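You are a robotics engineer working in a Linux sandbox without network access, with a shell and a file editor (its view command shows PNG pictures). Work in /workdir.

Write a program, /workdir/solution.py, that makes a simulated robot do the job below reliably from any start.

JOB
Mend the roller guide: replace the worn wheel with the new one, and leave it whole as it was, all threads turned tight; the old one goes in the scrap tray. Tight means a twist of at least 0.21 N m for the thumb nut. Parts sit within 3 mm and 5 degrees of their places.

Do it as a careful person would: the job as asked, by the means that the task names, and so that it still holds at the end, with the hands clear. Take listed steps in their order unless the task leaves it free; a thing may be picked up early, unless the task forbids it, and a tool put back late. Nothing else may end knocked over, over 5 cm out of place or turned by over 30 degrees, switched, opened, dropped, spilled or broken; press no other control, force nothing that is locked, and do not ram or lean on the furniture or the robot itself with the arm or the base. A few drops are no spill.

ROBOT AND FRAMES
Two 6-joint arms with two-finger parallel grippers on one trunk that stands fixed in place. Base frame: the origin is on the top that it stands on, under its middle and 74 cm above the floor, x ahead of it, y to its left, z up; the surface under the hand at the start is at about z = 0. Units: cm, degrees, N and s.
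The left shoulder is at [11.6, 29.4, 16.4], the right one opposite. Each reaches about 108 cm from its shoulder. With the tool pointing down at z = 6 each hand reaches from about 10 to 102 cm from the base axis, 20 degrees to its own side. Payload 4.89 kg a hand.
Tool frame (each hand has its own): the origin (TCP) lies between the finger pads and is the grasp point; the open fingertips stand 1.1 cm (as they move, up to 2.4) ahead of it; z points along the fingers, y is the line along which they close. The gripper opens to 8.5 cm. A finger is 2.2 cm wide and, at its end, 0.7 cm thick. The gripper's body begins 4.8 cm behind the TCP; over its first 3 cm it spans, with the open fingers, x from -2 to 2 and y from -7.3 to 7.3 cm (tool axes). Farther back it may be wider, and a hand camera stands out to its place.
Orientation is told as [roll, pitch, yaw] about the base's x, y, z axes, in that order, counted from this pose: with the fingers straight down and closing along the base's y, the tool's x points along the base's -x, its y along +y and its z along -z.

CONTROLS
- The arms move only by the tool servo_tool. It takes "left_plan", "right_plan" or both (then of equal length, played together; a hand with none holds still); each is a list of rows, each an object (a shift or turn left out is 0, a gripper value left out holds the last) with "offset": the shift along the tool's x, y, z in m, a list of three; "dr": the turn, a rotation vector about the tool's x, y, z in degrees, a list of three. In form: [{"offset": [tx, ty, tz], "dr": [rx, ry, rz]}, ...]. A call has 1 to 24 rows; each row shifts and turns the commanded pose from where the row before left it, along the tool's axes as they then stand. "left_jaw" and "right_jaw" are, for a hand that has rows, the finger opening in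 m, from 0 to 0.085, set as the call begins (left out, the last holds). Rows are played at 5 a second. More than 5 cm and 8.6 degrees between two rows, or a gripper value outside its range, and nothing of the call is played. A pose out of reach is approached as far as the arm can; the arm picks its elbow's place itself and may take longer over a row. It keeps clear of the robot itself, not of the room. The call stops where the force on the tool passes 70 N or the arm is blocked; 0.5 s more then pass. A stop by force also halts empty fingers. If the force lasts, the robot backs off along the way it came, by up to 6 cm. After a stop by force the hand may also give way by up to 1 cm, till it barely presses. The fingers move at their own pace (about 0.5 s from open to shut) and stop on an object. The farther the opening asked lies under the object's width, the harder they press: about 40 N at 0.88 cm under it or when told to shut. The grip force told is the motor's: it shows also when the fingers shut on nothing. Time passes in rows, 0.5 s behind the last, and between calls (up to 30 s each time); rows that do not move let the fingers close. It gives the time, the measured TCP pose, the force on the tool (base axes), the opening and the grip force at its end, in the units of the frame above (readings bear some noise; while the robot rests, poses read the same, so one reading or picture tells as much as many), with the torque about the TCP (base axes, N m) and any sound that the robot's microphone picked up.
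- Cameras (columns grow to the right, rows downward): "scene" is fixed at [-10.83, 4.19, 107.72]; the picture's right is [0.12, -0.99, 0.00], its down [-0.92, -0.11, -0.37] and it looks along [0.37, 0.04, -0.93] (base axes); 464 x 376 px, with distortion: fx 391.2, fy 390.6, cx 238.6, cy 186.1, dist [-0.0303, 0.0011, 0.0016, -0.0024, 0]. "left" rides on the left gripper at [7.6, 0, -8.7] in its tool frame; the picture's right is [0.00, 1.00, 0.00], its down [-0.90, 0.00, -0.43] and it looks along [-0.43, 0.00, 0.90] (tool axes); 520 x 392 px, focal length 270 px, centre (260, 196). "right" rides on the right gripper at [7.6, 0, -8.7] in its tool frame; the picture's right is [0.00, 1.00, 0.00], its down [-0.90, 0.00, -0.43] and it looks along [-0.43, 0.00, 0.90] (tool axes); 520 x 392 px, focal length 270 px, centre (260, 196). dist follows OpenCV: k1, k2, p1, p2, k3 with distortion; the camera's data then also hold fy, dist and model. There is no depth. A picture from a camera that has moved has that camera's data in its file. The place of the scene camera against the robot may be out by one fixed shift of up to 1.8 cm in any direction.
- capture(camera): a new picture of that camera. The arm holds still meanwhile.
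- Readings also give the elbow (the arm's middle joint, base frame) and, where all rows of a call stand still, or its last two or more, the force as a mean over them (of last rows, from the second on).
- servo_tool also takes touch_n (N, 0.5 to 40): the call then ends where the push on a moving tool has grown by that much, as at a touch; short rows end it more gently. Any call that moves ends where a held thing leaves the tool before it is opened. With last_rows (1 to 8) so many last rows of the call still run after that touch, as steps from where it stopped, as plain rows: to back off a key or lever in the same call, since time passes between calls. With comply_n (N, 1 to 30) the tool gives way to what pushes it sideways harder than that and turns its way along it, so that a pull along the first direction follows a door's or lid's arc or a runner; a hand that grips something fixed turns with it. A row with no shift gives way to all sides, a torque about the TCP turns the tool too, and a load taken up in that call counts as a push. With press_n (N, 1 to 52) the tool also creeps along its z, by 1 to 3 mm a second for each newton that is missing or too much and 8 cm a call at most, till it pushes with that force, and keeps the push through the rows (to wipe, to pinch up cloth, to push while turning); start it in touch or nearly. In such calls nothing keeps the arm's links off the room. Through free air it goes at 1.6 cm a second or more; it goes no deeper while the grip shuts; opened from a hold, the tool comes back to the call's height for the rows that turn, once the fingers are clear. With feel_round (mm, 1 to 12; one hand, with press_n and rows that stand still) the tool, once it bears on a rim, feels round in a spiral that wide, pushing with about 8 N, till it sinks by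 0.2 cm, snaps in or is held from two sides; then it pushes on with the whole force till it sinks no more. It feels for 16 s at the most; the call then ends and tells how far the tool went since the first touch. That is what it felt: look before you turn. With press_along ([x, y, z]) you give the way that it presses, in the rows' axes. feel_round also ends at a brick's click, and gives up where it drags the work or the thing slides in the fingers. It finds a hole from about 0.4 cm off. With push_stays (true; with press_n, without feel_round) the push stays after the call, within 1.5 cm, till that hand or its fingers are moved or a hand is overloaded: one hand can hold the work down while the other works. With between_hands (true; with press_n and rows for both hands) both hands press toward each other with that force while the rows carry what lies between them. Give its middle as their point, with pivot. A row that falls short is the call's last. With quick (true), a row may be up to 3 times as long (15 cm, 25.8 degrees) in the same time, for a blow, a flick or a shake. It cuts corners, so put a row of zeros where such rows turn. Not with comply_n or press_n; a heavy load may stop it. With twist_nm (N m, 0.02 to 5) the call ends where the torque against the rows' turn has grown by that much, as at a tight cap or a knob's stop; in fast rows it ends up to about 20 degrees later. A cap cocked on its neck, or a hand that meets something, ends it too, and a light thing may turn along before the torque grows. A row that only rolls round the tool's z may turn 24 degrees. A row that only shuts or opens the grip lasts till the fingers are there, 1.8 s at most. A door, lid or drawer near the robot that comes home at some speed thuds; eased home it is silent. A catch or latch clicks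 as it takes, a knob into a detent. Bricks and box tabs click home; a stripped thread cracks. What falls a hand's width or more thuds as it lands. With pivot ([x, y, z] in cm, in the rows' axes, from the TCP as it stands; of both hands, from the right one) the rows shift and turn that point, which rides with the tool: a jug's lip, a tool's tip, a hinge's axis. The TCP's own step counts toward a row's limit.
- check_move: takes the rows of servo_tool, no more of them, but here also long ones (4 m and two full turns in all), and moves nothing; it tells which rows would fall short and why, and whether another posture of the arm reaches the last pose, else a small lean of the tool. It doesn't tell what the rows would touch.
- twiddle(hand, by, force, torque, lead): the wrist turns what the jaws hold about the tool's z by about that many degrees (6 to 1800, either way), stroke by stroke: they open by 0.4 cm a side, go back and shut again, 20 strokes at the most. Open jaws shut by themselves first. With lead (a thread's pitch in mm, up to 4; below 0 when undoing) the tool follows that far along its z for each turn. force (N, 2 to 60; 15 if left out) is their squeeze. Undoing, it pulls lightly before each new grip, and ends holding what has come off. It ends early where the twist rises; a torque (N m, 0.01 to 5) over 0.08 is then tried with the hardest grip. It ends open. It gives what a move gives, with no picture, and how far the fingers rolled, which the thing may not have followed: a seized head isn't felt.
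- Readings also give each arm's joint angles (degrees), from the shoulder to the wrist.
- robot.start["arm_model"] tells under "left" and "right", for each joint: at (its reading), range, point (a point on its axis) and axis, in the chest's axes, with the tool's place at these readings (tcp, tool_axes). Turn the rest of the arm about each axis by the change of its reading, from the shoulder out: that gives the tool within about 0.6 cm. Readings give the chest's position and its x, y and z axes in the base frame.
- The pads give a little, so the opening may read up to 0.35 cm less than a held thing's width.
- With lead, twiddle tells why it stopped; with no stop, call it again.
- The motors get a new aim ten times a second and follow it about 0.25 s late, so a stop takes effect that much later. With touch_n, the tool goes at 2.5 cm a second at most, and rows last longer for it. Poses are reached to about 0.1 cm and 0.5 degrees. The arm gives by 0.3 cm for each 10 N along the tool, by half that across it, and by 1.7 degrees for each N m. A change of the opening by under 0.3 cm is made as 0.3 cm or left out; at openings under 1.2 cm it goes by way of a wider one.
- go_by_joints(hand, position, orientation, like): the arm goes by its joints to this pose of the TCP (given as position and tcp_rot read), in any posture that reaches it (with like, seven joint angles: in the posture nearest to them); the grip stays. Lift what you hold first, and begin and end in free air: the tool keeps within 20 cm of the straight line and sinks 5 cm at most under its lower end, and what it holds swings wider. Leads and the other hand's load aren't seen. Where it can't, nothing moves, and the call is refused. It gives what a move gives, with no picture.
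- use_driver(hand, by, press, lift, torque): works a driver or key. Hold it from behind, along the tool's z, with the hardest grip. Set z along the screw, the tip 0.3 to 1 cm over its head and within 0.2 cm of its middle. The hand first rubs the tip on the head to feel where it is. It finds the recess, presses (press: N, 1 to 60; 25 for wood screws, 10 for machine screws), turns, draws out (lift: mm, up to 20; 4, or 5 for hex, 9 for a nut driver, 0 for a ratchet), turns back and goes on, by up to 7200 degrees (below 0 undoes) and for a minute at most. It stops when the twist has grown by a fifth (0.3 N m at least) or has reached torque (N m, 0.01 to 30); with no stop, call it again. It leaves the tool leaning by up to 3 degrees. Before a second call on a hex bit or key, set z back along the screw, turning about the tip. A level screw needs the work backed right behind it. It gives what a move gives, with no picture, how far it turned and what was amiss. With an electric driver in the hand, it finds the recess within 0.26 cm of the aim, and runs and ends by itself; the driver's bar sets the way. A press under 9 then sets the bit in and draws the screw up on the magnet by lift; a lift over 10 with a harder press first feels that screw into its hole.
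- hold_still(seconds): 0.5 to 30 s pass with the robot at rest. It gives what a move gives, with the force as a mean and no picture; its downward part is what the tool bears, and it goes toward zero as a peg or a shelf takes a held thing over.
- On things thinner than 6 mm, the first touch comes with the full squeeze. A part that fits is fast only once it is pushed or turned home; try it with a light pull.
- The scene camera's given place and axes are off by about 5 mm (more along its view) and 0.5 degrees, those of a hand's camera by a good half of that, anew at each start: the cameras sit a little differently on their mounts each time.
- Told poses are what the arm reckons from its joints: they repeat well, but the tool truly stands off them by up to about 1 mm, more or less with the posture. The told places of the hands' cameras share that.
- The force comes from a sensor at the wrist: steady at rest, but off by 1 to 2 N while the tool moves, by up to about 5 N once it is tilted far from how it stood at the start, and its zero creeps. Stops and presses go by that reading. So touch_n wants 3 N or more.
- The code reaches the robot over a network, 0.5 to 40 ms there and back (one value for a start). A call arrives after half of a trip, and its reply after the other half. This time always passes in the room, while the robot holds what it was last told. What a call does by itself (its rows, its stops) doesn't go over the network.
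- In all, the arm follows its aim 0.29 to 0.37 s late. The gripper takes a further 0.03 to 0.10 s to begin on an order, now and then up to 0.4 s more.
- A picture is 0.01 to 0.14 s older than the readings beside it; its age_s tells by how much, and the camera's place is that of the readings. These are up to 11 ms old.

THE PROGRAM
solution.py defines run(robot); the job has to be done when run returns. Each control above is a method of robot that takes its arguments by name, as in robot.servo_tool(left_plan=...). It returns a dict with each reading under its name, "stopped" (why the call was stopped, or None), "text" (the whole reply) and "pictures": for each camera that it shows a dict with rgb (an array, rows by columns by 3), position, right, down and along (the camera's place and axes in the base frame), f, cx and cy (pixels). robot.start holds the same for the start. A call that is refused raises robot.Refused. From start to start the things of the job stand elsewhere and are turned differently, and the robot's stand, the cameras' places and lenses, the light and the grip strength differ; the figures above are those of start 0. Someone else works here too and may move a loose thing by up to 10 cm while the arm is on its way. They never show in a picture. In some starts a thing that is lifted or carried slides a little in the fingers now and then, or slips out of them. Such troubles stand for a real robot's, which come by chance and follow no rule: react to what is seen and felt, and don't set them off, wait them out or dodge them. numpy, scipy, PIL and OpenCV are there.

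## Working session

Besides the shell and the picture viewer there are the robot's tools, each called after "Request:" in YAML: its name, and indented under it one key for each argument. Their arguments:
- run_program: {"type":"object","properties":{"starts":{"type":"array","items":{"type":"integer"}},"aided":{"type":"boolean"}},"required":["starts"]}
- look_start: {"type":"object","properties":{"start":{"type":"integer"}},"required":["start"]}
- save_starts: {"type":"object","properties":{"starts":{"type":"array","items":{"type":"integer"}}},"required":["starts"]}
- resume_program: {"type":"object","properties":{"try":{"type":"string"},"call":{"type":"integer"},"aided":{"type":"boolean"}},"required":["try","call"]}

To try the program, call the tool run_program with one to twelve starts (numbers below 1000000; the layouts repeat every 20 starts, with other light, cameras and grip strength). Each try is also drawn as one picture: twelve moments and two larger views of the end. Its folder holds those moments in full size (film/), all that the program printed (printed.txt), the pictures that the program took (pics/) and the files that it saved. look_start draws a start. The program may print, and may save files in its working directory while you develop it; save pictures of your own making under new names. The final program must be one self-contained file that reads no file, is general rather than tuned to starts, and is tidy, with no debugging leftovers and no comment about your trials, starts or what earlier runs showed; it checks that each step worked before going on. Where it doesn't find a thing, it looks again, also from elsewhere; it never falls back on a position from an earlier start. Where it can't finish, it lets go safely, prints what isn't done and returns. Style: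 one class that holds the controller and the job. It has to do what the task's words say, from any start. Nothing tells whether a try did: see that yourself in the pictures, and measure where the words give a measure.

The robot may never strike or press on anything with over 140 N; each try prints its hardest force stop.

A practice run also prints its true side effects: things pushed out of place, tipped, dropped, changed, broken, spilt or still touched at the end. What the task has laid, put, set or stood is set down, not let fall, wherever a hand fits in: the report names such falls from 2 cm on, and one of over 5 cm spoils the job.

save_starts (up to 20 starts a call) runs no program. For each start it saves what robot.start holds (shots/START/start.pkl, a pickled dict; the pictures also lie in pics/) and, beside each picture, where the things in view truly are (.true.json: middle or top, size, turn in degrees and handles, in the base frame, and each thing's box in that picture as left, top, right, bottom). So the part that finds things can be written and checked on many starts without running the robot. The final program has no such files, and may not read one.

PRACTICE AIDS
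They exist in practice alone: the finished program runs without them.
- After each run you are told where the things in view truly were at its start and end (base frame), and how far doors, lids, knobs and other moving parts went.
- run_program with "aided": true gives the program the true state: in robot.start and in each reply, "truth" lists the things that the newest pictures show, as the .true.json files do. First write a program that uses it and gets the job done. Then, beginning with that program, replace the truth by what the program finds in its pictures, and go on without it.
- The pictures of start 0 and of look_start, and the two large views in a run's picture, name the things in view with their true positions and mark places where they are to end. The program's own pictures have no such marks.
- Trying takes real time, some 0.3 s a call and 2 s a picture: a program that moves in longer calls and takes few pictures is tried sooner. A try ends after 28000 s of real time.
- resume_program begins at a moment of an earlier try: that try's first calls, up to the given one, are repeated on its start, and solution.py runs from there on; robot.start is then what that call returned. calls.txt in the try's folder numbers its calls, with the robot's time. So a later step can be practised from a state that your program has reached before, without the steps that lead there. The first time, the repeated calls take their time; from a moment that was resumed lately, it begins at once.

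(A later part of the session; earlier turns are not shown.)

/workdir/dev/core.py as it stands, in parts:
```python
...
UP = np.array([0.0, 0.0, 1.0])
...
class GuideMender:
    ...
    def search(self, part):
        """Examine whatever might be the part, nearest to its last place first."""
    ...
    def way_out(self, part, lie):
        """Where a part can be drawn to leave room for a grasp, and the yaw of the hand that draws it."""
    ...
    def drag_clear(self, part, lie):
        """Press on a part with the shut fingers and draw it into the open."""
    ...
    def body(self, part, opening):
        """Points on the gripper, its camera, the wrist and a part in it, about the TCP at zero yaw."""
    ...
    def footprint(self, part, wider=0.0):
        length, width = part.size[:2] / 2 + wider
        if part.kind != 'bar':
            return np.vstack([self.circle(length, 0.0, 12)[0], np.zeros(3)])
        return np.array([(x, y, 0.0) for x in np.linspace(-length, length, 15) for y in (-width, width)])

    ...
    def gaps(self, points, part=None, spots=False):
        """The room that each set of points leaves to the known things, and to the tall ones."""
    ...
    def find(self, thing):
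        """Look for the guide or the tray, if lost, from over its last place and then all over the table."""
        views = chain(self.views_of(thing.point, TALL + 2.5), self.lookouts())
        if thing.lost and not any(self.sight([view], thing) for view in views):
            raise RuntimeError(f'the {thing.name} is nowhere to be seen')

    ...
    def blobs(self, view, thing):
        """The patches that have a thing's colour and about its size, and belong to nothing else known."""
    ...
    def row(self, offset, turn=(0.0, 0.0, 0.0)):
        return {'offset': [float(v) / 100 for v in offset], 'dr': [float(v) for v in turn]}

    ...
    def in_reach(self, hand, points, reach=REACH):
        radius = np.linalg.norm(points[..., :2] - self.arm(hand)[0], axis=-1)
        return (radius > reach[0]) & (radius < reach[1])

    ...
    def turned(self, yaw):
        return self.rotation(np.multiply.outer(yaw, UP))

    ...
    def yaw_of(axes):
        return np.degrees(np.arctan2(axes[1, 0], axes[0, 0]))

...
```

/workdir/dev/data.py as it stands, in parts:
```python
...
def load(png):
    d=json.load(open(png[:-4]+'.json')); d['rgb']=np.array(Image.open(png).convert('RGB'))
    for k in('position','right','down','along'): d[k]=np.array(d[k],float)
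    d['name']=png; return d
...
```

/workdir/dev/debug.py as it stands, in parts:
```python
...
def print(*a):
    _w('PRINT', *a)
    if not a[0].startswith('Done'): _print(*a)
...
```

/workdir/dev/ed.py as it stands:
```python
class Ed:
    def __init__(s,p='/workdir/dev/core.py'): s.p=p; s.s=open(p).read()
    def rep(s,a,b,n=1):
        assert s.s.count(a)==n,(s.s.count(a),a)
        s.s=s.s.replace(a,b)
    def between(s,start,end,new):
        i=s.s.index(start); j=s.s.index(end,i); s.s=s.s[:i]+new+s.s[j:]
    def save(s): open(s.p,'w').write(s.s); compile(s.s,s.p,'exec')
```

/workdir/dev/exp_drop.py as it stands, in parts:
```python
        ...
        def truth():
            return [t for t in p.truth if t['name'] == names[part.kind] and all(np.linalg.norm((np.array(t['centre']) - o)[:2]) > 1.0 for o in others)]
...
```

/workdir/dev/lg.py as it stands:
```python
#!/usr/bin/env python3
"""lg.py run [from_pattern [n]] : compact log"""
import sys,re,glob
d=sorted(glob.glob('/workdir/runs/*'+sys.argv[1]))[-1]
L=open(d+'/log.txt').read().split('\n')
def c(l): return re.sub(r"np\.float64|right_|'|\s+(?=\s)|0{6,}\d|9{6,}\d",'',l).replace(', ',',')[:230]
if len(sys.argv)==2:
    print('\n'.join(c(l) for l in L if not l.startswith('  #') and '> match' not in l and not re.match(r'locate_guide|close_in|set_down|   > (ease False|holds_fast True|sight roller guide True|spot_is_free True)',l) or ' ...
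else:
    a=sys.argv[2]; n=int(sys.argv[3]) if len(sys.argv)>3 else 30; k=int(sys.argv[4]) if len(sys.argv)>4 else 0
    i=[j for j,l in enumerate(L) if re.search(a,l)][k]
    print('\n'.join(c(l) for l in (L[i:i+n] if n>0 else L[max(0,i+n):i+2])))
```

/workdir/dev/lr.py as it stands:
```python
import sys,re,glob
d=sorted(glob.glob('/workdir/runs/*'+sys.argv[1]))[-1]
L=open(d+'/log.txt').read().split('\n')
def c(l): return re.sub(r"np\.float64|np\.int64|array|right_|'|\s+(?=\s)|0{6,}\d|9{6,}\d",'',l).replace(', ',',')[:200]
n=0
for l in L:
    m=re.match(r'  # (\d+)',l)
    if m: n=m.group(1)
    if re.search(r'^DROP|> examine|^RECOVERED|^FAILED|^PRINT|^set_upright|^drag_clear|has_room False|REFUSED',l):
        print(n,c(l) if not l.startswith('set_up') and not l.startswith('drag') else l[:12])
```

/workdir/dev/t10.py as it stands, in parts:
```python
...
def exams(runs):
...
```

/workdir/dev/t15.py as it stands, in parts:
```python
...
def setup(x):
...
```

View /workdir/dev/m.png

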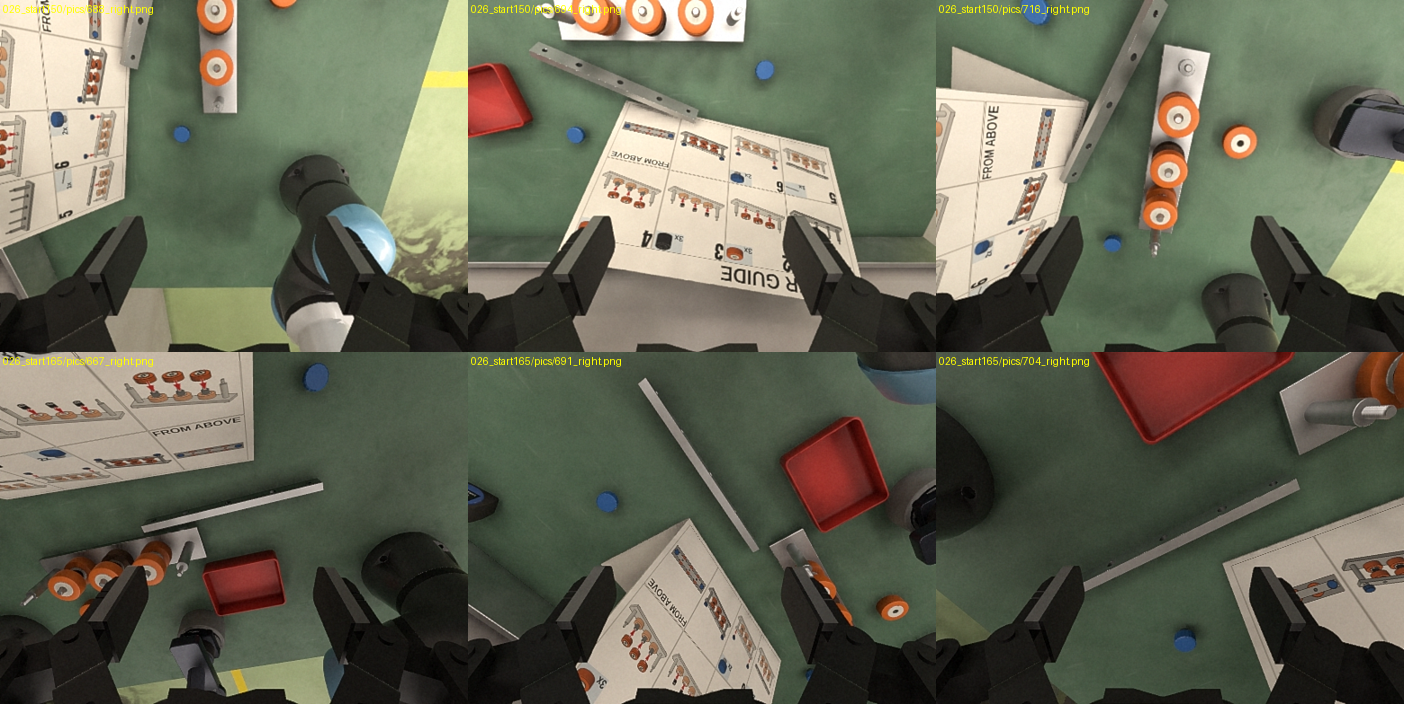

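```bash
cd /workdir; python dev/lg.py 026_start165 '^drag_clear' 9 2 | cut -c1-150;python dev/lg.py 026_start165 '^drag_clear' 9 3 | cut -c1-150; python dev/lg.py 026_start152 '^drag_clear' 9 0 | cut -c1-150; python dev/lg.py 026_start152 '^drag_clear' 11 1 | cut -c1-150; python - <<'E'
import pickle,numpy as np
for r in ('152','165'):
    T=pickle.load(open(f'/workdir/runs/026_start{r}/truth.pkl','rb')); last={}
    for t in T:
        for x in t[3] or []:
            if x['name'] in('guide base','leaflet'):
                c=np.array(x['centre']); l=last.get(x['name'])
                if l and np.linalg.norm(c-l[1])>0.15: print(r,x['name'],l[0],'->',t[0],l[1],c)
                last[x['name']]=(t[0],c)
E
```

```text
drag_clear tie bar view 
 # 406 639.3 r 23 {jaw: 0.015} [27.12,1.83,16.6] [-0.1,-0.3,90.2] F [0.1,0.6,0.2] T [-0.09,0.0,-0.02] w 1.48 0.1 
 # 407 640.2 r 1 [27.1,1.83,16.61] [-0.1,-0.3,90.1] F [0.27,0.46,0.12] T [-0.06,0.01,-0.01] w 1.48 0.1 
 # 408 645.5 r 24 {touch_n: 5} [27.17,1.9,6.05] [0.1,-0.3,90.1] F [2.0,-0.2,2.6] T [0.03,0.17,-0.01] w 1.48 0.1 STOP 
 # 409 646.7 r 3 {press_n: 10} [27.25,1.9,5.94] [0.2,-0.4,90.1] F [2.62,-0.04,6.0] T [0.03,0.35,0.01] w 1.48 0.1 
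 # 410 652.2 r 24 {press_n: 10} [27.23,-5.38,3.96] [0.4,-0.3,90.1] F [2.2,-1.4,1.6] T [0.08,0.18,0.07] w 1.52 0.2 
 # 411 656.9 r 20 {press_n: 10} [27.22,-11.15,2.44] [-0.2,-0.6,90.1] F [0.3,7.4,10.3] T [0.03,0.12,-0.03] w 1.52 0.3 
 # 412 658.8 r 6 [27.18,-11.31,16.11] [-0.2,-0.3,90.1] F [0.3,-0.1,-0.4] T [0.0,0.04,-0.02] w 1.48 0.1 
 # 413 check every row is in reach
drag_clear tie bar view 
 # 438 688.3 r 23 {jaw: 0.015} [26.81,1.55,24.61] [-0.1,0.2,90.0] F [0.4,0.0,0.5] T [0.0,0.06,-0.02] w 1.52 0.0 
 # 439 689.4 r 2 [26.74,1.57,16.53] [0.1,-0.1,90.0] F [0.3,0.0,0.2] T [0.0,0.03,-0.01] w 1.52 0.0 
 # 440 690.3 r 1 [26.74,1.56,16.5] [0.1,-0.1,89.9] F [0.44,0.03,0.45] T [-0.01,0.08,-0.01] w 1.52 0.1 
 # 441 695.5 r 24 {touch_n: 5} [26.78,1.6,6.2] [0.3,-0.2,90.0] F [1.0,-0.1,1.6] T [0.0,0.13,-0.01] w 1.52 0.1 STOP 
 # 442 696.8 r 3 {press_n: 10} [26.77,1.62,6.15] [0.4,-0.4,90.1] F [2.36,-1.32,7.56] T [0.09,0.37,0.06] w 1.48 0.0 
 # 443 702.3 r 24 {press_n: 10} [27.01,-5.51,4.85] [1.2,-0.1,89.3] F [9.1,5.4,7.8] T [-0.27,0.98,-0.38] w 1.52 0.0 
 # 444 707.0 r 20 {press_n: 10} [26.74,-11.38,2.43] [-0.2,-0.4,90.0] F [1.8,6.0,9.8] T [0.04,0.08,0.01] w 1.52 0.3 
 # 445 708.9 r 6 [26.73,-11.53,16.1] [0.3,0.2,90.0] F [0.6,-0.3,-0.4] T [0.03,0.09,-0.02] w 1.52 0.0 
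drag_clear tie bar view 
 # 199 359.7 r 23 {jaw: 0.015} [27.16,-0.25,16.52] [0.0,-0.3,90.2] F [-0.1,0.0,-0.6] T [-0.01,-0.01,0.01] w 1.56 0.1 
 # 200 360.6 r 1 [27.15,-0.29,16.53] [0.0,-0.3,90.1] F [0.05,0.22,-0.69] T [-0.08,0.04,0.01] w 1.56 0.0 
 # 201 366.0 r 24 {touch_n: 5} [27.26,-0.22,6.03] [0.1,-0.3,90.1] F [0.1,0.0,1.0] T [-0.01,-0.03,0.01] w 1.52 0.0 STOP 
 # 202 367.3 r 3 {press_n: 10} [27.25,-0.21,5.95] [0.4,-0.5,90.1] F [1.23,-0.76,7.55] T [0.03,0.35,0.02] w 1.52 0.1 
 # 203 372.8 r 24 {press_n: 10} [27.73,-7.34,4.59] [1.5,0.0,89.9] F [17.7,2.2,12.8] T [-0.34,1.19,0.03] w 1.37 0.0 
 # 204 378.3 r 24 {press_n: 10} [27.49,-14.42,3.66] [1.3,0.3,89.4] F [8.7,6.5,8.2] T [-0.5,1.13,-0.33] w 1.56 1.7 
 # 205 382.2 r 16 {press_n: 10} [27.3,-19.25,3.6] [-0.1,-0.6,90.1] F [-0.7,5.5,11.2] T [0.04,0.08,0.0] w 1.56 0.7 
 # 206 384.2 r 6 [27.16,-19.37,16.15] [0.0,-0.1,90.1] F [-0.4,0.3,-0.8] T [-0.06,-0.06,-0.01] w 1.56 0.0 
drag_clear tie bar view 
 # 228 411.3 r 24 {jaw: 0.015} [27.0,-2.41,16.85] [0.3,-0.1,94.3] F [0.0,0.7,-0.4] T [-0.11,-0.01,0.01] w 1.52 0.1 
 # 229 414.2 r 11 {jaw: 0.015} [26.91,-4.32,16.42] [-0.3,0.0,-180.0] F [-0.4,-0.2,-0.1] T [0.01,-0.07,0.0] w 1.52 0.1 
 # 230 415.1 r 1 [26.91,-4.3,16.44] [-0.3,0.0,179.9] F [-0.28,0.05,-0.12] T [0.04,-0.05,0.01] w 1.52 0.1 
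 # 231 420.6 r 24 {touch_n: 5} [26.9,-4.24,4.98] [-0.3,0.0,179.9] F [-0.6,0.2,-0.3] T [-0.05,-0.09,0.01] w 1.52 0.0 
 # 232 422.2 r 4 {touch_n: 5} [26.9,-4.23,3.62] [-0.2,0.0,179.9] F [-0.3,0.3,0.9] T [-0.08,-0.07,0.01] w 1.52 0.2 STOP 
 # 233 423.5 r 3 {press_n: 10} [26.9,-4.21,3.61] [-0.2,0.0,179.9] F [-2.04,-0.98,9.03] T [-0.14,0.0,0.02] w 1.52 0.9 
 # 234 429.0 r 24 {press_n: 10} [33.08,-7.73,3.6] [-0.6,0.0,-180.0] F [-4.8,2.7,10.7] T [-0.01,0.01,0.04] w 1.56 1.0 
 # 235 433.7 r 20 {press_n: 10} [38.27,-10.71,3.59] [-0.6,0.0,180.0] F [-4.4,2.5,9.9] T [0.04,0.07,0.01] w 1.56 0.3 
 # 236 435.6 r 6 [38.34,-10.78,16.15] [-0.1,-0.1,180.0] F [-0.5,0.3,-1.2] T [-0.05,-0.08,0.0] w 1.52 0.1 
 # 237 check every row is in reach
152 guide base 198 -> 211 [21.4  0.   5.1] [21.3 -1.5  5.1]
165 leaflet 164 -> 184 [43.6  1.3 13.3] [44.3  1.3 13.3]
165 guide base 405 -> 417 [21.4 10.   5.1] [21.4  9.4  5.1]
165 guide base 437 -> 450 [21.4  9.4  5.1] [21.4  8.9  5.1]
```

```bash
cd /workdir/dev; python - <<'E'
from ed import Ed
e=Ed()
e.between('    def way_out(self, part, lie):','    def drag_clear(self, part, lie):','''    def way_out(self, part, lie):
        """Where a part can be drawn to leave room for a grasp, and the yaw of the hand that draws it."""
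        def room(shape, yaw, overhang=3.0):
            near, tall = self.gaps(goals[..., None, :] + shape @ self.turned(yaw).T, part)
            return np.minimum(near, tall + overhang)

        ways = self.yaw_of(self.guide.axes) + np.arange(0, 360, 15)
        yaws, lengths = ways[::6], np.arange(0.0, 4.5 + part.size[0] / 2)[:, None]
        goals = part.point + lengths[..., None] * self.turned(ways)[..., 0]
        opened, shut = self.body(None, part.opening) + part.hold * UP, self.body(None, 1.5) + 4.0 * UP
        foot = room(self.footprint(part), lie.way, 0.0)
        scrape = np.maximum(min(foot[0, 0], 0.5) - np.minimum.accumulate(foot), 0.0)
        grasp = np.maximum(room(opened, lie.way), room(opened, lie.way + 180))
        passage = np.minimum.accumulate([room(shut, yaw) for yaw in yaws], axis=1)
        camera_leads = -np.cos(np.radians(yaws[:, None, None] - ways))
        merit = (np.minimum(foot, 4.0) + 2 * np.minimum(grasp, 1.5) + 3 * (np.minimum(passage, 0.5) - scrape)
                 + 0.3 * camera_leads - lengths / 10 - 20 * ((lengths < 2.0) | ~self.in_reach(self.hand, goals)))
        yaw, length, way = np.unravel_index(merit.argmax(), merit.shape)
        return goals[length, way], yaws[yaw]

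''')
e.save()
E
python t15.py 020 022 023 025 026 | grep -v 'no lie' | sed 's/_start/ /; s/room //' | cut -c1-100 | awk '{$NF="";print}' | grep -v '023 137 [23]'
```

```text
020 60 673 nut tilt 90 way 150 [ 2. -6.7] -> [ -2.3 -11. ] yaw 270 True tall 4.2 
020 62 390 wheel tilt 0 way 270 [2.5 5. ] -> [7.4 9.9] yaw 270 True tall 17.8 
020 62 417 wheel tilt 0 way 270 [2.6 5.3] -> [ 7.5 10.3] yaw 270 True tall 17.4 
020 62 444 wheel tilt 0 way 270 [2.7 5.7] -> [ 7.7 10.7] yaw 270 True tall 17.4 
020 63 107 nut tilt 90 way 250 [-13.9 5.1] -> [-13.9 9.1] yaw 270 True tall 16.8 
020 65 593 worn wheel tilt 53 way 340 [5.4 9.7] -> [ 9. 13.2] yaw 270 True tall 13.1 
020 69 2081 bar tilt 0 way 2 [4.4 9.4] -> [ 4.4 12.4] yaw 270 True tall 9.8 
020 71 415 bar tilt 0 way 359 [0.8 4.4] -> [ 0.8 12.4] yaw 270 True tall 12.6 
020 71 442 bar tilt 0 way 0 [1.2 8. ] -> [ 1.2 12. ] yaw 270 True tall 13.2 
020 71 789 bar tilt 0 way 358 [1.2 8.7] -> [ 1.2 12.7] yaw 270 True tall 12.7 
020 74 751 spacer tilt 0 way 270 [-13.1 5.8] -> [-13.9 8.7] yaw 270 True tall 11.8 
022 101 107 nut tilt 53 way 90 [-13.3 -6.2] -> [-8.9 -8.7] yaw 90 True tall 9.0 
022 107 762 bar tilt 0 way 350 [1.8 9.8] -> [ 1.8 12.8] yaw 270 True tall 12.9 
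022 109 269 spacer tilt 0 way 270 [-13.3 -4.7] -> [-18.1 -6. ] yaw 270 True tall 5.0 
022 110 350 bar tilt 0 way 13 [13.2 -6. ] -> [20. -7.9] yaw 90 True tall 10.7 
022 110 382 bar tilt 0 way 14 [ 14.4 -10.6] -> [25. -7.8] yaw 90 True tall 12.2 
022 110 413 bar tilt 0 way 15 [13.3 -6. ] -> [25.3 -6. ] yaw 90 True tall 13.7 
022 110 570 wheel tilt 53 way 100 [-1.7 6.4] -> [-5.9 10.6] yaw 270 True tall 9.3 
022 110 809 bar tilt 0 way 13 [12.5 -9. ] -> [26.5 -9. ] yaw 90 True tall 11.0 
022 110 839 bar tilt 0 way 14 [11.7 -5.6] -> [27.7 -5.6] yaw 90 True tall 14.7 
022 110 870 bar tilt 0 way 14 [ 12.9 -10.3] -> [22.6 -7.7] yaw 90 True tall 11.7 
022 110 938 bar tilt 0 way 16 [11.9 -5.7] -> [25.9 -5.7] yaw 90 True tall 14.4 
022 110 969 bar tilt 0 way 14 [ 13.2 -10.4] -> [22.9 -7.8] yaw 90 True tall 11.8 
022 110 1000 bar tilt 0 way 15 [12.1 -5.8] -> [26.1 -5.8] yaw 90 True tall 13.9 
022 112 353 spacer tilt 0 way 270 [5.8 4.4] -> [8.3 8.7] yaw 270 True tall 8.6 
022 114 456 wheel tilt 0 way 270 [11. 5.5] -> [11. 8.5] yaw 270 True tall 14.2 
022 114 659 bar tilt 0 way 359 [ 0.3 10.1] -> [ 0.3 12.1] yaw 270 True tall 11.0 
022 115 246 bar tilt 0 way 0 [ 0.5 -4.7] -> [ 0.5 -12.7] yaw 90 True tall 12.0 
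022 115 275 bar tilt 0 way 0 [ 0.4 -9.6] -> [ 0.4 -12.6] yaw 90 True tall 12.0 
022 115 488 spacer tilt 90 way 80 [-1.5 4.7] -> [-5.1 8.3] yaw 270 True tall 16.5 
022 118 119 nut tilt 180 way 271 [-14.1 -2.8] -> [-18.4 -7.1] yaw 90 True tall 12.6 
022 118 147 nut tilt 180 way 271 [-14.1 -2.9] -> [-19.3 -5.9] yaw 90 True tall 13.4 
022 118 413 bar tilt 0 way 359 [ 0.1 -9. ] -> [ 0.1 -13. ] yaw 90 True tall 11.0 
022 118 678 wheel tilt 0 way 271 [4.6 6.2] -> [ 4.6 10.2] yaw 270 True tall 9.9 
022 118 784 bar tilt 0 way 358 [ 0.5 -9.2] -> [ 0.5 -12.2] yaw 90 True tall 12.1 
023 120 392 spacer tilt 0 way 270 [-9.8 4.9] -> [-9.8 8.9] yaw 270 True tall 11.0 
023 122 447 bar tilt 0 way 0 [ 0.8 -7.9] -> [ 0.8 -12.9] yaw 90 True tall 10.2 
023 125 186 bar tilt 0 way 6 [-7.9 -6.5] -> [-17.9 -6.5] yaw 270 True tall 5.5 
023 129 319 bar tilt 0 way 1 [3.2 6.6] -> [ 3.2 12.6] yaw 270 True tall 9.1 
023 130 724 bar tilt 0 way 329 [-17.6 -4.5] -> [-21.6 -4.5] yaw 90 True tall 18.1 
023 133 381 bar tilt 0 way 6 [3.9 9.8] -> [ 3.9 12.8] yaw 270 True tall 9.3 
023 133 526 wheel tilt 0 way 270 [ 5.6 -5.9] -> [ 5.6 -9.9] yaw 90 True tall 9.7 
023 135 414 bar tilt 0 way 357 [ 0.7 -8.5] -> [ 0.7 -12.5] yaw 90 True tall 12.0 
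023 137 192 bar tilt 0 way 0 [-0.4 5.1] -> [-4.4 12. ] yaw 270 True tall 16.4 
025 125 221 bar tilt 0 way 358 [-7.9 -6.5] -> [-17.9 -6.5] yaw 270 True tall 5.5 
025 125 255 bar tilt 0 way 358 [-17.3 -6.5] -> [-22.2 -5.2] yaw 0 True tall 6.0 
025 130 627 bar tilt 0 way 340 [-18.4 -5.5] -> [-21.4 -5.5] yaw 90 True tall 17.5 
025 137 187 bar tilt 0 way 0 [ 0.3 -5.2] -> [ 0.3 -12.2] yaw 90 True tall 11.7 
026 152 186 bar tilt 0 way 2 [ 1.4 -5.9] -> [-17.6 -5.9] yaw 90 True tall 19.1 
026 152 215 bar tilt 0 way 3 [-2.6 -5.8] -> [ -9.1 -17. ] yaw 90 True tall 4.9 
026 152 409 bar tilt 0 way 17 [ -5.9 -10.2] -> [-13.7 -18. ] yaw 90 True tall 7.3 
026 153 182 bar tilt 0 way 359 [1.9 5. ] -> [ 1.9 12. ] yaw 270 True tall 9.1 
026 153 256 bar tilt 0 way 2 [1.8 9.3] -> [ 1.8 12.3] yaw 270 True tall 8.4 
026 153 327 bar tilt 0 way 353 [1.6 9.5] -> [ 1.6 12.5] yaw 270 True tall 8.4 
026 153 426 bar tilt 0 way 0 [3. 6.4] -> [ 3. 12.4] yaw 270 True tall 9.1 
026 153 500 bar tilt 0 way 355 [2. 8.] -> [ 2. 13.] yaw 270 True tall 8.2 
026 156 182 bar tilt 0 way 349 [ 0.5 10. ] -> [ 0.5 13. ] yaw 270 True tall 12.4 
026 156 319 bar tilt 0 way 5 [-0.1 6.4] -> [ 4.9 15.1] yaw 270 True tall 10.0 
026 156 391 bar tilt 0 way 2 [3.1 7.1] -> [ 5.2 14.9] yaw 270 True tall 10.0 
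026 158 188 bar tilt 0 way 0 [ 0.3 -5.2] -> [ 0.3 -12.2] yaw 90 True tall 11.8 
026 158 330 bar tilt 0 way 0 [ 0.3 -8.8] -> [ 0.3 -12.8] yaw 90 True tall 11.3 
026 158 401 bar tilt 0 way 359 [ 0.6 -10. ] -> [ 0.6 -12. ] yaw 90 True tall 11.8 
026 160 318 bar tilt 0 way 358 [-1. 7.6] -> [-4. 12.8] yaw 270 True tall 7.7 
026 160 544 bar tilt 0 way 351 [-1.2 8.6] -> [-3.2 12.1] yaw 270 True tall 8.8 
026 165 194 bar tilt 0 way 2 [-5. -7.1] -> [-17. -7.1] yaw 270 True tall 4.7 
026 165 228 bar tilt 0 way 2 [-16.7 -7.1] -> [-21.6 -5.8] yaw 0 True tall 5.2 
026 165 390 bar tilt 0 way 4 [-8.3 -5.6] -> [-21.3 -5.6] yaw 270 True tall 5.8 
026 165 422 bar tilt 0 way 3 [-8.6 -5.3] -> [-21.6 -5.3] yaw 270 True tall 5.7 
026 165 454 bar tilt 0 way 1 [-8.6 -5. ] -> [-21.6 -5. ] yaw 270 True tall 6.2 
026 165 485 bar tilt 0 way 1 [-21.4 -5.4] -> [-34.4 -5.4] yaw 0 True tall 7.8 
026 165 525 bar tilt 0 way 1 [-22.8 -5. ] -> [-34.8 -5. ] yaw 0 True tall 8.1 
026 165 566 bar tilt 0 way 0 [-22.3 -5.3] -> [-35.3 -5.3] yaw 0 True tall 8.2 
026 165 606 bar tilt 0 way 0 [-23. -4.8] -> [-35. -4.8] yaw 0 True tall 8.5 
026 165 640 bar tilt 0 way 359 [-31.8 -5. ] -> [-34.8 -5. ] yaw 0 True tall 8.1 
026 169 184 bar tilt 0 way 0 [3.9 9.1] -> [ 3.9 12.1] yaw 270 True tall 10.1 
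```

```bash
cd /workdir; grep -h 'With the' runs/014_*/printed.txt runs/021_*/printed.txt runs/024_*/printed.txt | sort | uniq -c | sort -rn; ls -d runs/014_* runs/021_* runs/024_* | wc -l; for d in runs/01[45]_* runs/02[0-6]_*; do [ -f $d/log.txt ] && python - $d <<'E'
import sys,re
L=open(sys.argv[1]+'/log.txt').read().split('\n')
for i,l in enumerate(L):
    if 'slipped out' in l and l.startswith('PRINT') and not any(x.startswith('DROP') for x in L[max(0,i-4):i]):
        p=re.search(r'\[([-\d., ]+)\]',L[i-1]); ex=next((x for x in L[i:] if '> examine' in x or x.startswith('PRINT Done')),'')
        print(sys.argv[1][5:],l[15:28],'|',p and p.group(1),'->',ex[ex.find('TRUE'):][:50])
E
done
```

```text
      5 With the tie bar: it slipped out of the fingers.
      3 With the new wheel: it slipped out of the fingers.
      3 With the new wheel: it has slid in the fingers.
      2 With the upper wheel: the fingers did not get it.
      2 With the upper wheel: it has slid in the fingers.
      2 With the tie bar: the fingers did not get it.
      2 With the thumb nut 2: the fingers did not get it.
      2 With the thumb nut 1: the fingers did not get it.
      2 With the spacer: the fingers did not get it.
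      2 With the spacer: it found no seat.
      1 With the upper wheel: the fingers met something.
      1 With the upper wheel: it does not go on.
      1 With the thumb nut 2: it slipped out of the fingers.
      1 With the thumb nut 1: it has slid in the fingers.
      1 With the new wheel: the fingers did not get it.
34
014_start21 tie bar: it s | 13.66, 9.85, 9.28 -> TRUE [([16.6, 8.7, 0.6], 0, -86.0)]
014_start22 thumb nut 2:  | 32.44, 28.11, 8.97 -> TRUE [([32.2, 25.9, 1.2], 0, -6.0)]
014_start22 tie bar: it s | 44.56, 7.02, 7.61 -> TRUE [([44.7, 6.8, 0.6], 0, -92.0)]
014_start30 tie bar: it s | 22.11, -15.53, 7.67 -> TRUE [([22.2, -15.6, 0.6], 0, -60.0)]
014_start36 new wheel: it | 24.67, 16.89, 7.9 -> TRUE [([25.6, 16.9, 1.1], 0, -96.0)]
015_start44 upper wheel:  | 37.15, 4.86, 9.15 -> TRUE []
015_start45 thumb nut 2:  | 38.38, 35.31, 5.74 -> TRUE [([39.7, 35.5, 1.2], 180, -115.0)]
015_start49 upper wheel:  | 26.52, 5.07, 12.74 -> TRUE [([26.5, 5.0, 7.0], 0, -90.0)]
020_start63 thumb nut 2:  | 16.03, 15.94, 7.85 -> TRUE [([15.3, 17.3, 1.3], 53, 131.0)]
020_start63 spacer: it sl | 17.6, 5.46, 6.95 -> TRUE [([17.3, 6.1, 0.9], 0, -104.0)]
020_start63 new wheel: it | 27.51, 29.65, 11.07 -> TRUE [([27.2, 29.2, 1.1], 0, -128.0)]
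020_start69 tie bar: it s | 12.57, 8.45, 7.58 -> TRUE [([12.4, 8.5, 0.6], 0, -90.0)]
021_start80 tie bar: it s | 26.38, 10.08, 16.49 -> .
022_start101 upper wheel:  | 26.49, 4.99, 11.41 -> .
022_start112 spacer: it sl | 15.16, 8.33, 22.0 -> TRUE [([13.1, 10.2, 0.9], 0, -93.0)]
022_start114 tie bar: it s | 13.06, 9.78, 8.12 -> TRUE [([13.1, 9.9, 0.6], 0, -90.0)]
022_start114 tie bar: it s | 11.53, 10.52, 7.67 -> TRUE [([11.5, 10.4, 0.6], 0, -89.0)]
022_start116 thumb nut 2:  | 31.53, 17.13, 10.4 -> TRUE [([31.7, 15.1, 1.2], 0, 10.0)]
022_start116 worn wheel: i | 31.45, -5.05, 7.12 -> TRUE [([39.2, -16.7, 1.1], 180, 45.0)]
023_start122 thumb nut 1:  | 17.92, -12.32, 7.15 -> TRUE [([19.8, -11.3, 1.2], 0, -33.0)]
023_start122 upper wheel:  | 31.35, 5.05, 16.49 -> .
023_start122 thumb nut 2:  | 33.39, 31.2, 6.05 -> TRUE [([33.6, 31.1, 1.5], 90, 44.0)]
023_start122 thumb nut 2:  | 13.86, 13.36, 8.08 -> TRUE [([11.4, 14.8, 1.5], 90, 62.0)]
023_start130 upper wheel:  | 19.96, 1.97, 4.58 -> TRUE []
025_start125 thumb nut 1:  | 41.51, -29.03, 4.69 -> TRUE [([41.5, -29.0, 1.2], 0, -57.0)]
025_start125 upper wheel:  | 11.53, 11.46, 20.13 -> TRUE [([7.4, 12.0, 1.1], 0, -178.0)]
026_start153 tie bar: it s | 23.41, 5.66, 16.15 -> TRUE [([16.9, 6.6, 0.6], 180, -97.0)]
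```

```bash
cd /workdir; cp dev/core.py dev/core_v9.py; cat dev/core.py dev/debug.py dev/exp_bar.py > solution.py; python -m py_compile solution.py && echo ok; rm -rf __pycache__
```

```text
ok
```

Request:
run_program:
  starts: [152,185,172]
  aided: true

```text
start 152: the program ran to its end; ended at 1557 s after 1073 calls; force stops 0; side effects: none; picture: runs/027_start152/film.png
truly, at the start (base frame, cm): wheel middle [21.5, 7.4, 3.0], turned -90.0 degrees; wheel middle [21.5, 7.4, 7.0], turned -90.0 degrees; wheel middle [33.5, 9.2, 1.1], turned -22.0 degrees; wheel middle [21.5, 0.0, 7.0], turned -90.0 degrees; wheel middle [21.5, -7.4, 3.0], turned -90.0 degrees; wheel middle [21.5, -7.4, 7.0], turned -90.0 degrees; tie bar middle [21.5, 0.0, 8.8], turned -90.0 degrees; thumb nut middle [21.5, 13.2, 10.6], turned -90.0 degrees; thumb nut middle [21.5, -13.2, 10.6], turned -90.0 degrees; worn wheel middle [21.5, 0.0, 3.0], turned -90.0 degrees; scrap top [28.8, -30.8, 0.4], turned -78.0 degrees; leaflet middle [51.6, 11.1, 13.3], turned -91.0 degrees; tape measure middle [59.0, -52.0, 3.3], turned -70.0 degrees; scrap tray middle [28.8, -30.8, 1.8], turned -78.0 degrees
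truly, at the end (base frame, cm): wheel middle [21.4, 7.4, 3.0], turned -90.0 degrees; wheel middle [21.4, 7.4, 7.0], turned -90.0 degrees; wheel middle [33.6, 9.2, 1.1], turned -22.0 degrees; wheel middle [21.4, 0.0, 7.0], turned -90.0 degrees; wheel middle [21.5, -7.4, 3.0], turned -90.0 degrees; wheel middle [21.5, -7.4, 7.0], turned -90.0 degrees; tie bar middle [38.1, -13.3, 1.4], turned -83.0 degrees; thumb nut middle [29.6, 20.4, 1.2], turned -75.0 degrees; thumb nut middle [42.4, -18.4, 1.2], turned 63.0 degrees; worn wheel middle [21.5, 0.0, 3.0], turned -90.0 degrees; scrap top [30.7, -41.1, 0.4], turned -72.0 degrees; leaflet middle [51.6, 11.1, 13.3], turned -91.0 degrees; guide base middle [21.4, 0.0, 5.1], turned -90.0 degrees; scrap tray middle [30.7, -41.1, 1.8], turned -72.0 degrees
With the tie bar: the fingers did not get it.
With the tie bar: the fingers did not get it.
With the tie bar: the fingers did not get it.
With the tie bar: the fingers did not get it.
With the tie bar: the fingers did not get it.
lf.recover(part)
    ~~~~~~~~~~~~^^^^^^
  File "solution.py", line 327, in recover
    raise RuntimeError(f'the {part.name} cannot be stood upright')
RuntimeError: the tie bar cannot be stood upright

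start 185: the program ran to its end; ended at 835 s after 534 calls; force stops 0; side effects: lg bar was dropped, not set down; picture: runs/027_start185/film.png
truly, at the start (base frame, cm): wheel middle [21.5, 17.4, 3.0], turned -90.0 degrees; wheel middle [21.5, 17.4, 7.0], turned -90.0 degrees; wheel middle [10.7, 20.5, 1.1], turned -76.0 degrees; wheel middle [21.5, 10.0, 7.0], turned -90.0 degrees; wheel middle [21.5, 2.6, 3.0], turned -90.0 degrees; wheel middle [21.5, 2.6, 7.0], turned -90.0 degrees; tie bar middle [21.5, 10.0, 8.8], turned -90.0 degrees; thumb nut middle [21.5, 23.2, 10.6], turned -90.0 degrees; thumb nut middle [21.5, -3.2, 10.6], turned -90.0 degrees; worn wheel middle [21.5, 10.0, 3.0], turned -90.0 degrees; scrap top [10.6, -12.1, 0.4], turned -90.0 degrees; leaflet middle [43.6, 1.3, 13.3], turned -97.0 degrees; guide base middle [21.5, 10.0, 5.1], turned -90.0 degrees
truly, at the end (base frame, cm): wheel middle [21.4, 17.4, 3.0], turned -90.0 degrees; wheel middle [21.4, 17.4, 7.0], turned -90.0 degrees; wheel middle [10.7, 20.5, 1.1], turned -76.0 degrees; wheel middle [21.4, 10.0, 7.0], turned -90.0 degrees; wheel middle [21.4, 2.6, 3.0], turned -90.0 degrees; black spacer middle [21.4, 2.6, 5.0], turned -90.0 degrees; wheel middle [21.4, 2.6, 7.0], turned -90.0 degrees; tie bar middle [21.5, 10.0, 8.8], turned -90.0 degrees; thumb nut middle [32.7, 31.0, 1.2], turned -171.0 degrees; thumb nut middle [26.2, -43.4, 1.2], turned 143.0 degrees; worn wheel middle [21.4, 10.0, 3.0], turned -90.0 degrees; scrap top [10.6, -12.1, 0.4], turned -90.0 degrees; guide base middle [21.4, 10.0, 5.1], turned -90.0 degrees; leaflet middle [43.7, 1.3, 13.3], turned -97.0 degrees; scrap tray middle [10.6, -12.1, 1.8], turned -90.0 degrees
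round 0 ok
round 1 ok

start 172: the program ran to its end; ended at 710 s after 468 calls; force stops 0; side effects: lg bar was dropped, not set down; picture: runs/027_start172/film.png
truly, at the start (base frame, cm): wheel middle [21.5, 7.4, 3.0], turned -90.0 degrees; wheel middle [21.5, 7.4, 7.0], turned -90.0 degrees; wheel middle [33.5, 9.1, 1.1], turned -22.0 degrees; wheel middle [21.5, 0.0, 7.0], turned -90.0 degrees; wheel middle [21.5, -7.4, 3.0], turned -90.0 degrees; wheel middle [21.5, -7.4, 7.0], turned -90.0 degrees; tie bar middle [21.5, 0.0, 8.8], turned -90.0 degrees; thumb nut middle [21.5, 13.2, 10.6], turned -90.0 degrees; thumb nut middle [21.5, -13.2, 10.6], turned -90.0 degrees; worn wheel middle [21.5, 0.0, 3.0], turned -90.0 degrees; scrap top [28.8, -30.8, 0.4], turned -78.0 degrees; leaflet middle [51.6, 11.1, 13.3], turned -91.0 degrees; tape measure middle [59.0, -52.0, 3.3], turned -70.0 degrees; scrap tray middle [28.8, -30.8, 1.8], turned -78.0 degrees
truly, at the end (base frame, cm): wheel middle [21.5, 7.4, 3.0], turned -90.0 degrees; wheel middle [21.5, 7.4, 7.0], turned -90.0 degrees; wheel middle [33.5, 9.1, 1.1], turned -22.0 degrees; wheel middle [21.4, 0.0, 7.0], turned -90.0 degrees; wheel middle [21.5, -7.4, 3.0], turned -90.0 degrees; wheel middle [21.5, -7.4, 7.0], turned -90.0 degrees; tie bar middle [21.5, -0.1, 8.8], turned -90.0 degrees; thumb nut middle [29.4, 20.5, 1.2], turned -77.0 degrees; worn wheel middle [21.4, 0.0, 3.0], turned -90.0 degrees; scrap top [28.7, -38.1, 0.4], turned -110.0 degrees; guide base middle [21.5, 0.0, 5.1], turned -90.0 degrees; leaflet middle [51.6, 11.1, 13.3], turned -91.0 degrees
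With the tie bar: the fingers did not get it.
round 0 ok
round 1 ok
```

```bash
cd /workdir; for r in 152 172; do echo == $r; python dev/lr.py 027_start$r | grep -v 'slipped' | cut -c1-150 | head -30; done; python - <<'E'
import pickle,numpy as np
for r in ('152','172'):
    T=pickle.load(open(f'/workdir/runs/027_start{r}/truth.pkl','rb')); last={}
    for t in T:
        for x in t[3] or []:
            if x['name'] in('scrap tray',):
                c=np.array(x['centre']); l=last.get(x['name'])
                if l and np.linalg.norm(c-l[1])>0.15: print(r,x['name'],l[0],'->',t[0],l[1],c,x['yaw'])
                last[x['name']]=(t[0],c)
E
```

```text
== 152
176 DROP tie bar [21.4 -0.14 16.56]
204  > examine tie bar [27.45 0.18 0. ] (([27.42,0.33,1. ]),0,85.7615966796875,3) TRUE [([27.5,0.2,0.6],0,-94.0)]
204  > has_room False
204 drag_clear t
234  > examine tie bar [ 27.7 -17.65 0. ] (([ 27.79,-17.49,1. ]),0,85.73448944091797,2) TRUE [([27.7,-17.6,0.6],0,-94.0)]
234  > has_room False
234 drag_clear t
264  > examine tie bar [ 27.73 -19.67 0. ] (([ 27.64,-19.91,1. ]),0,85.59724426269531,2) TRUE [([27.7,-19.5,0.6],0,-94.0)]
282 DROP tie bar [23.64 -3.7 16.02]
298 PRINT With the tie bar: the fingers did not get it.
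324  > examine tie bar [26.37 -3.29 0. ] None TRUE [([26.3,-3.7,1.4],90,-93.0)]
373  > examine tie bar [42.21 19.96 0. ] None TRUE []
394  > examine tie bar [26.2 -0.84 0. ] None TRUE [([26.3,-3.7,1.4],90,-93.0)]
411 PRINT With the tie bar: the fingers did not get it.
437  > examine tie bar [26.39 -3.31 0. ] None TRUE [([26.3,-3.7,1.4],90,-93.0)]
479  > examine tie bar [42.16 0.99 0. ] None TRUE []
509  > examine tie bar [42.38 19.73 0. ] None TRUE []
530  > examine tie bar [26.06 -0.99 0. ] None TRUE [([26.3,-3.7,1.4],90,-93.0)]
545 PRINT With the tie bar: the fingers did not get it.
571  > examine tie bar [26.38 -3.28 0. ] None TRUE [([26.3,-3.7,1.4],90,-93.0)]
620  > examine tie bar [42.21 19.78 0. ] None TRUE []
641 PRINT With the tie bar: the fingers did not get it.
667  > examine tie bar [26.37 -3.28 0. ] None TRUE [([26.3,-3.7,1.4],90,-93.0)]
716  > examine tie bar [42.38 19.95 0. ] None TRUE []
736 PRINT With the tie bar: the fingers did not get it.
762  > examine tie bar [26.4 -3.3 0. ] None TRUE [([26.3,-3.7,1.4],90,-93.0)]
791  > examine tie bar [38.07 28.17 0. ] None TRUE []
831  > examine tie bar [42.39 19.99 0. ] None TRUE []
852  > examine tie bar [26.23 0.12 0. ] (([26.23,-2.22,1. ]),0,87.40797424316406,2) TRUE [([26.3,-3.7,1.4],90,-93.0)]
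852 drag_clear t
== 172
174 DROP tie bar [ 35.01 -12.4 25.02]
203  > examine tie bar [ 35.15 -12.48 0. ] (([ 35.01,-12.63,1. ]),0,102.06292057037354,3) TRUE [([35.1,-12.6,0.6],0,-78.0)]
221 DROP tie bar [24.67 -2.05 16.01]
235 PRINT With the tie bar: the fingers did not get it.
261  > examine tie bar [27.21 -1.95 0. ] (([27.19,-1.77,1. ]),0,92.26681542396545,3) TRUE [([27.1,-2.0,0.6],180,-88.0)]
261  > has_room False
261 drag_clear t
292  > examine tie bar [ 36.95 -18.28 0. ] (([ 36.97,-18.2 ,1. ]),0,92.41666054725647,4) TRUE [([36.8,-18.3,0.6],180,-88.0)]
331 DROP tie bar [21.59 -0.08 16.55]
407 DROP tie bar [ 37.3 -15.32 20.29]
435  > examine tie bar [ 37.33 -15.27 0. ] (([ 37.23,-15.5 ,1. ]),0,103.43914222717285,3) TRUE [([37.2,-15.3,0.6],180,-76.0)]
152 scrap tray 204 -> 217 [ 28.8 -30.8   1.8] [ 30.3 -39.3   1.8] -73.0
152 scrap tray 234 -> 247 [ 30.3 -39.3   1.8] [ 30.7 -41.1   1.8] -72.0
172 scrap tray 261 -> 275 [ 28.8 -30.8   1.8] [ 28.7 -38.    1.8] -110.0
```

```bash
cd /workdir/dev; cat > t17.py <<'E'
from t15 import *
rows=[]
for x in exams(['027']):
    if x.run!='027_start152' or not (x.n<380 ) or x.n<300: continue
    m,part,V=setup(x); row=[]
    for v in V:
        im=v.rgb.astype(np.uint8).copy()
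        for b in m.blobs(v,part): cv2.polylines(im,[np.int32(b.outline)],True,(255,255,0),1); print(x.n,b.point,b.length,b.yaw)
        row.append(cv2.resize(im,None,fx=.75,fy=.75,interpolation=cv2.INTER_AREA))
    while len(row)<4: row.append(0*row[0])
    rows.append(np.hstack(row))
Image.fromarray(np.vstack(rows)).save('m.png')
E
python t17.py
```

```text
312 [25.61 -3.8   0.  ] 31.99909019470215 87.30916595458984
355 [56.08 44.68  0.  ] 26.563615798950195 49.75518798828125
355 [25.8  -5.75  0.  ] 31.898006439208984 87.39044189453125
```

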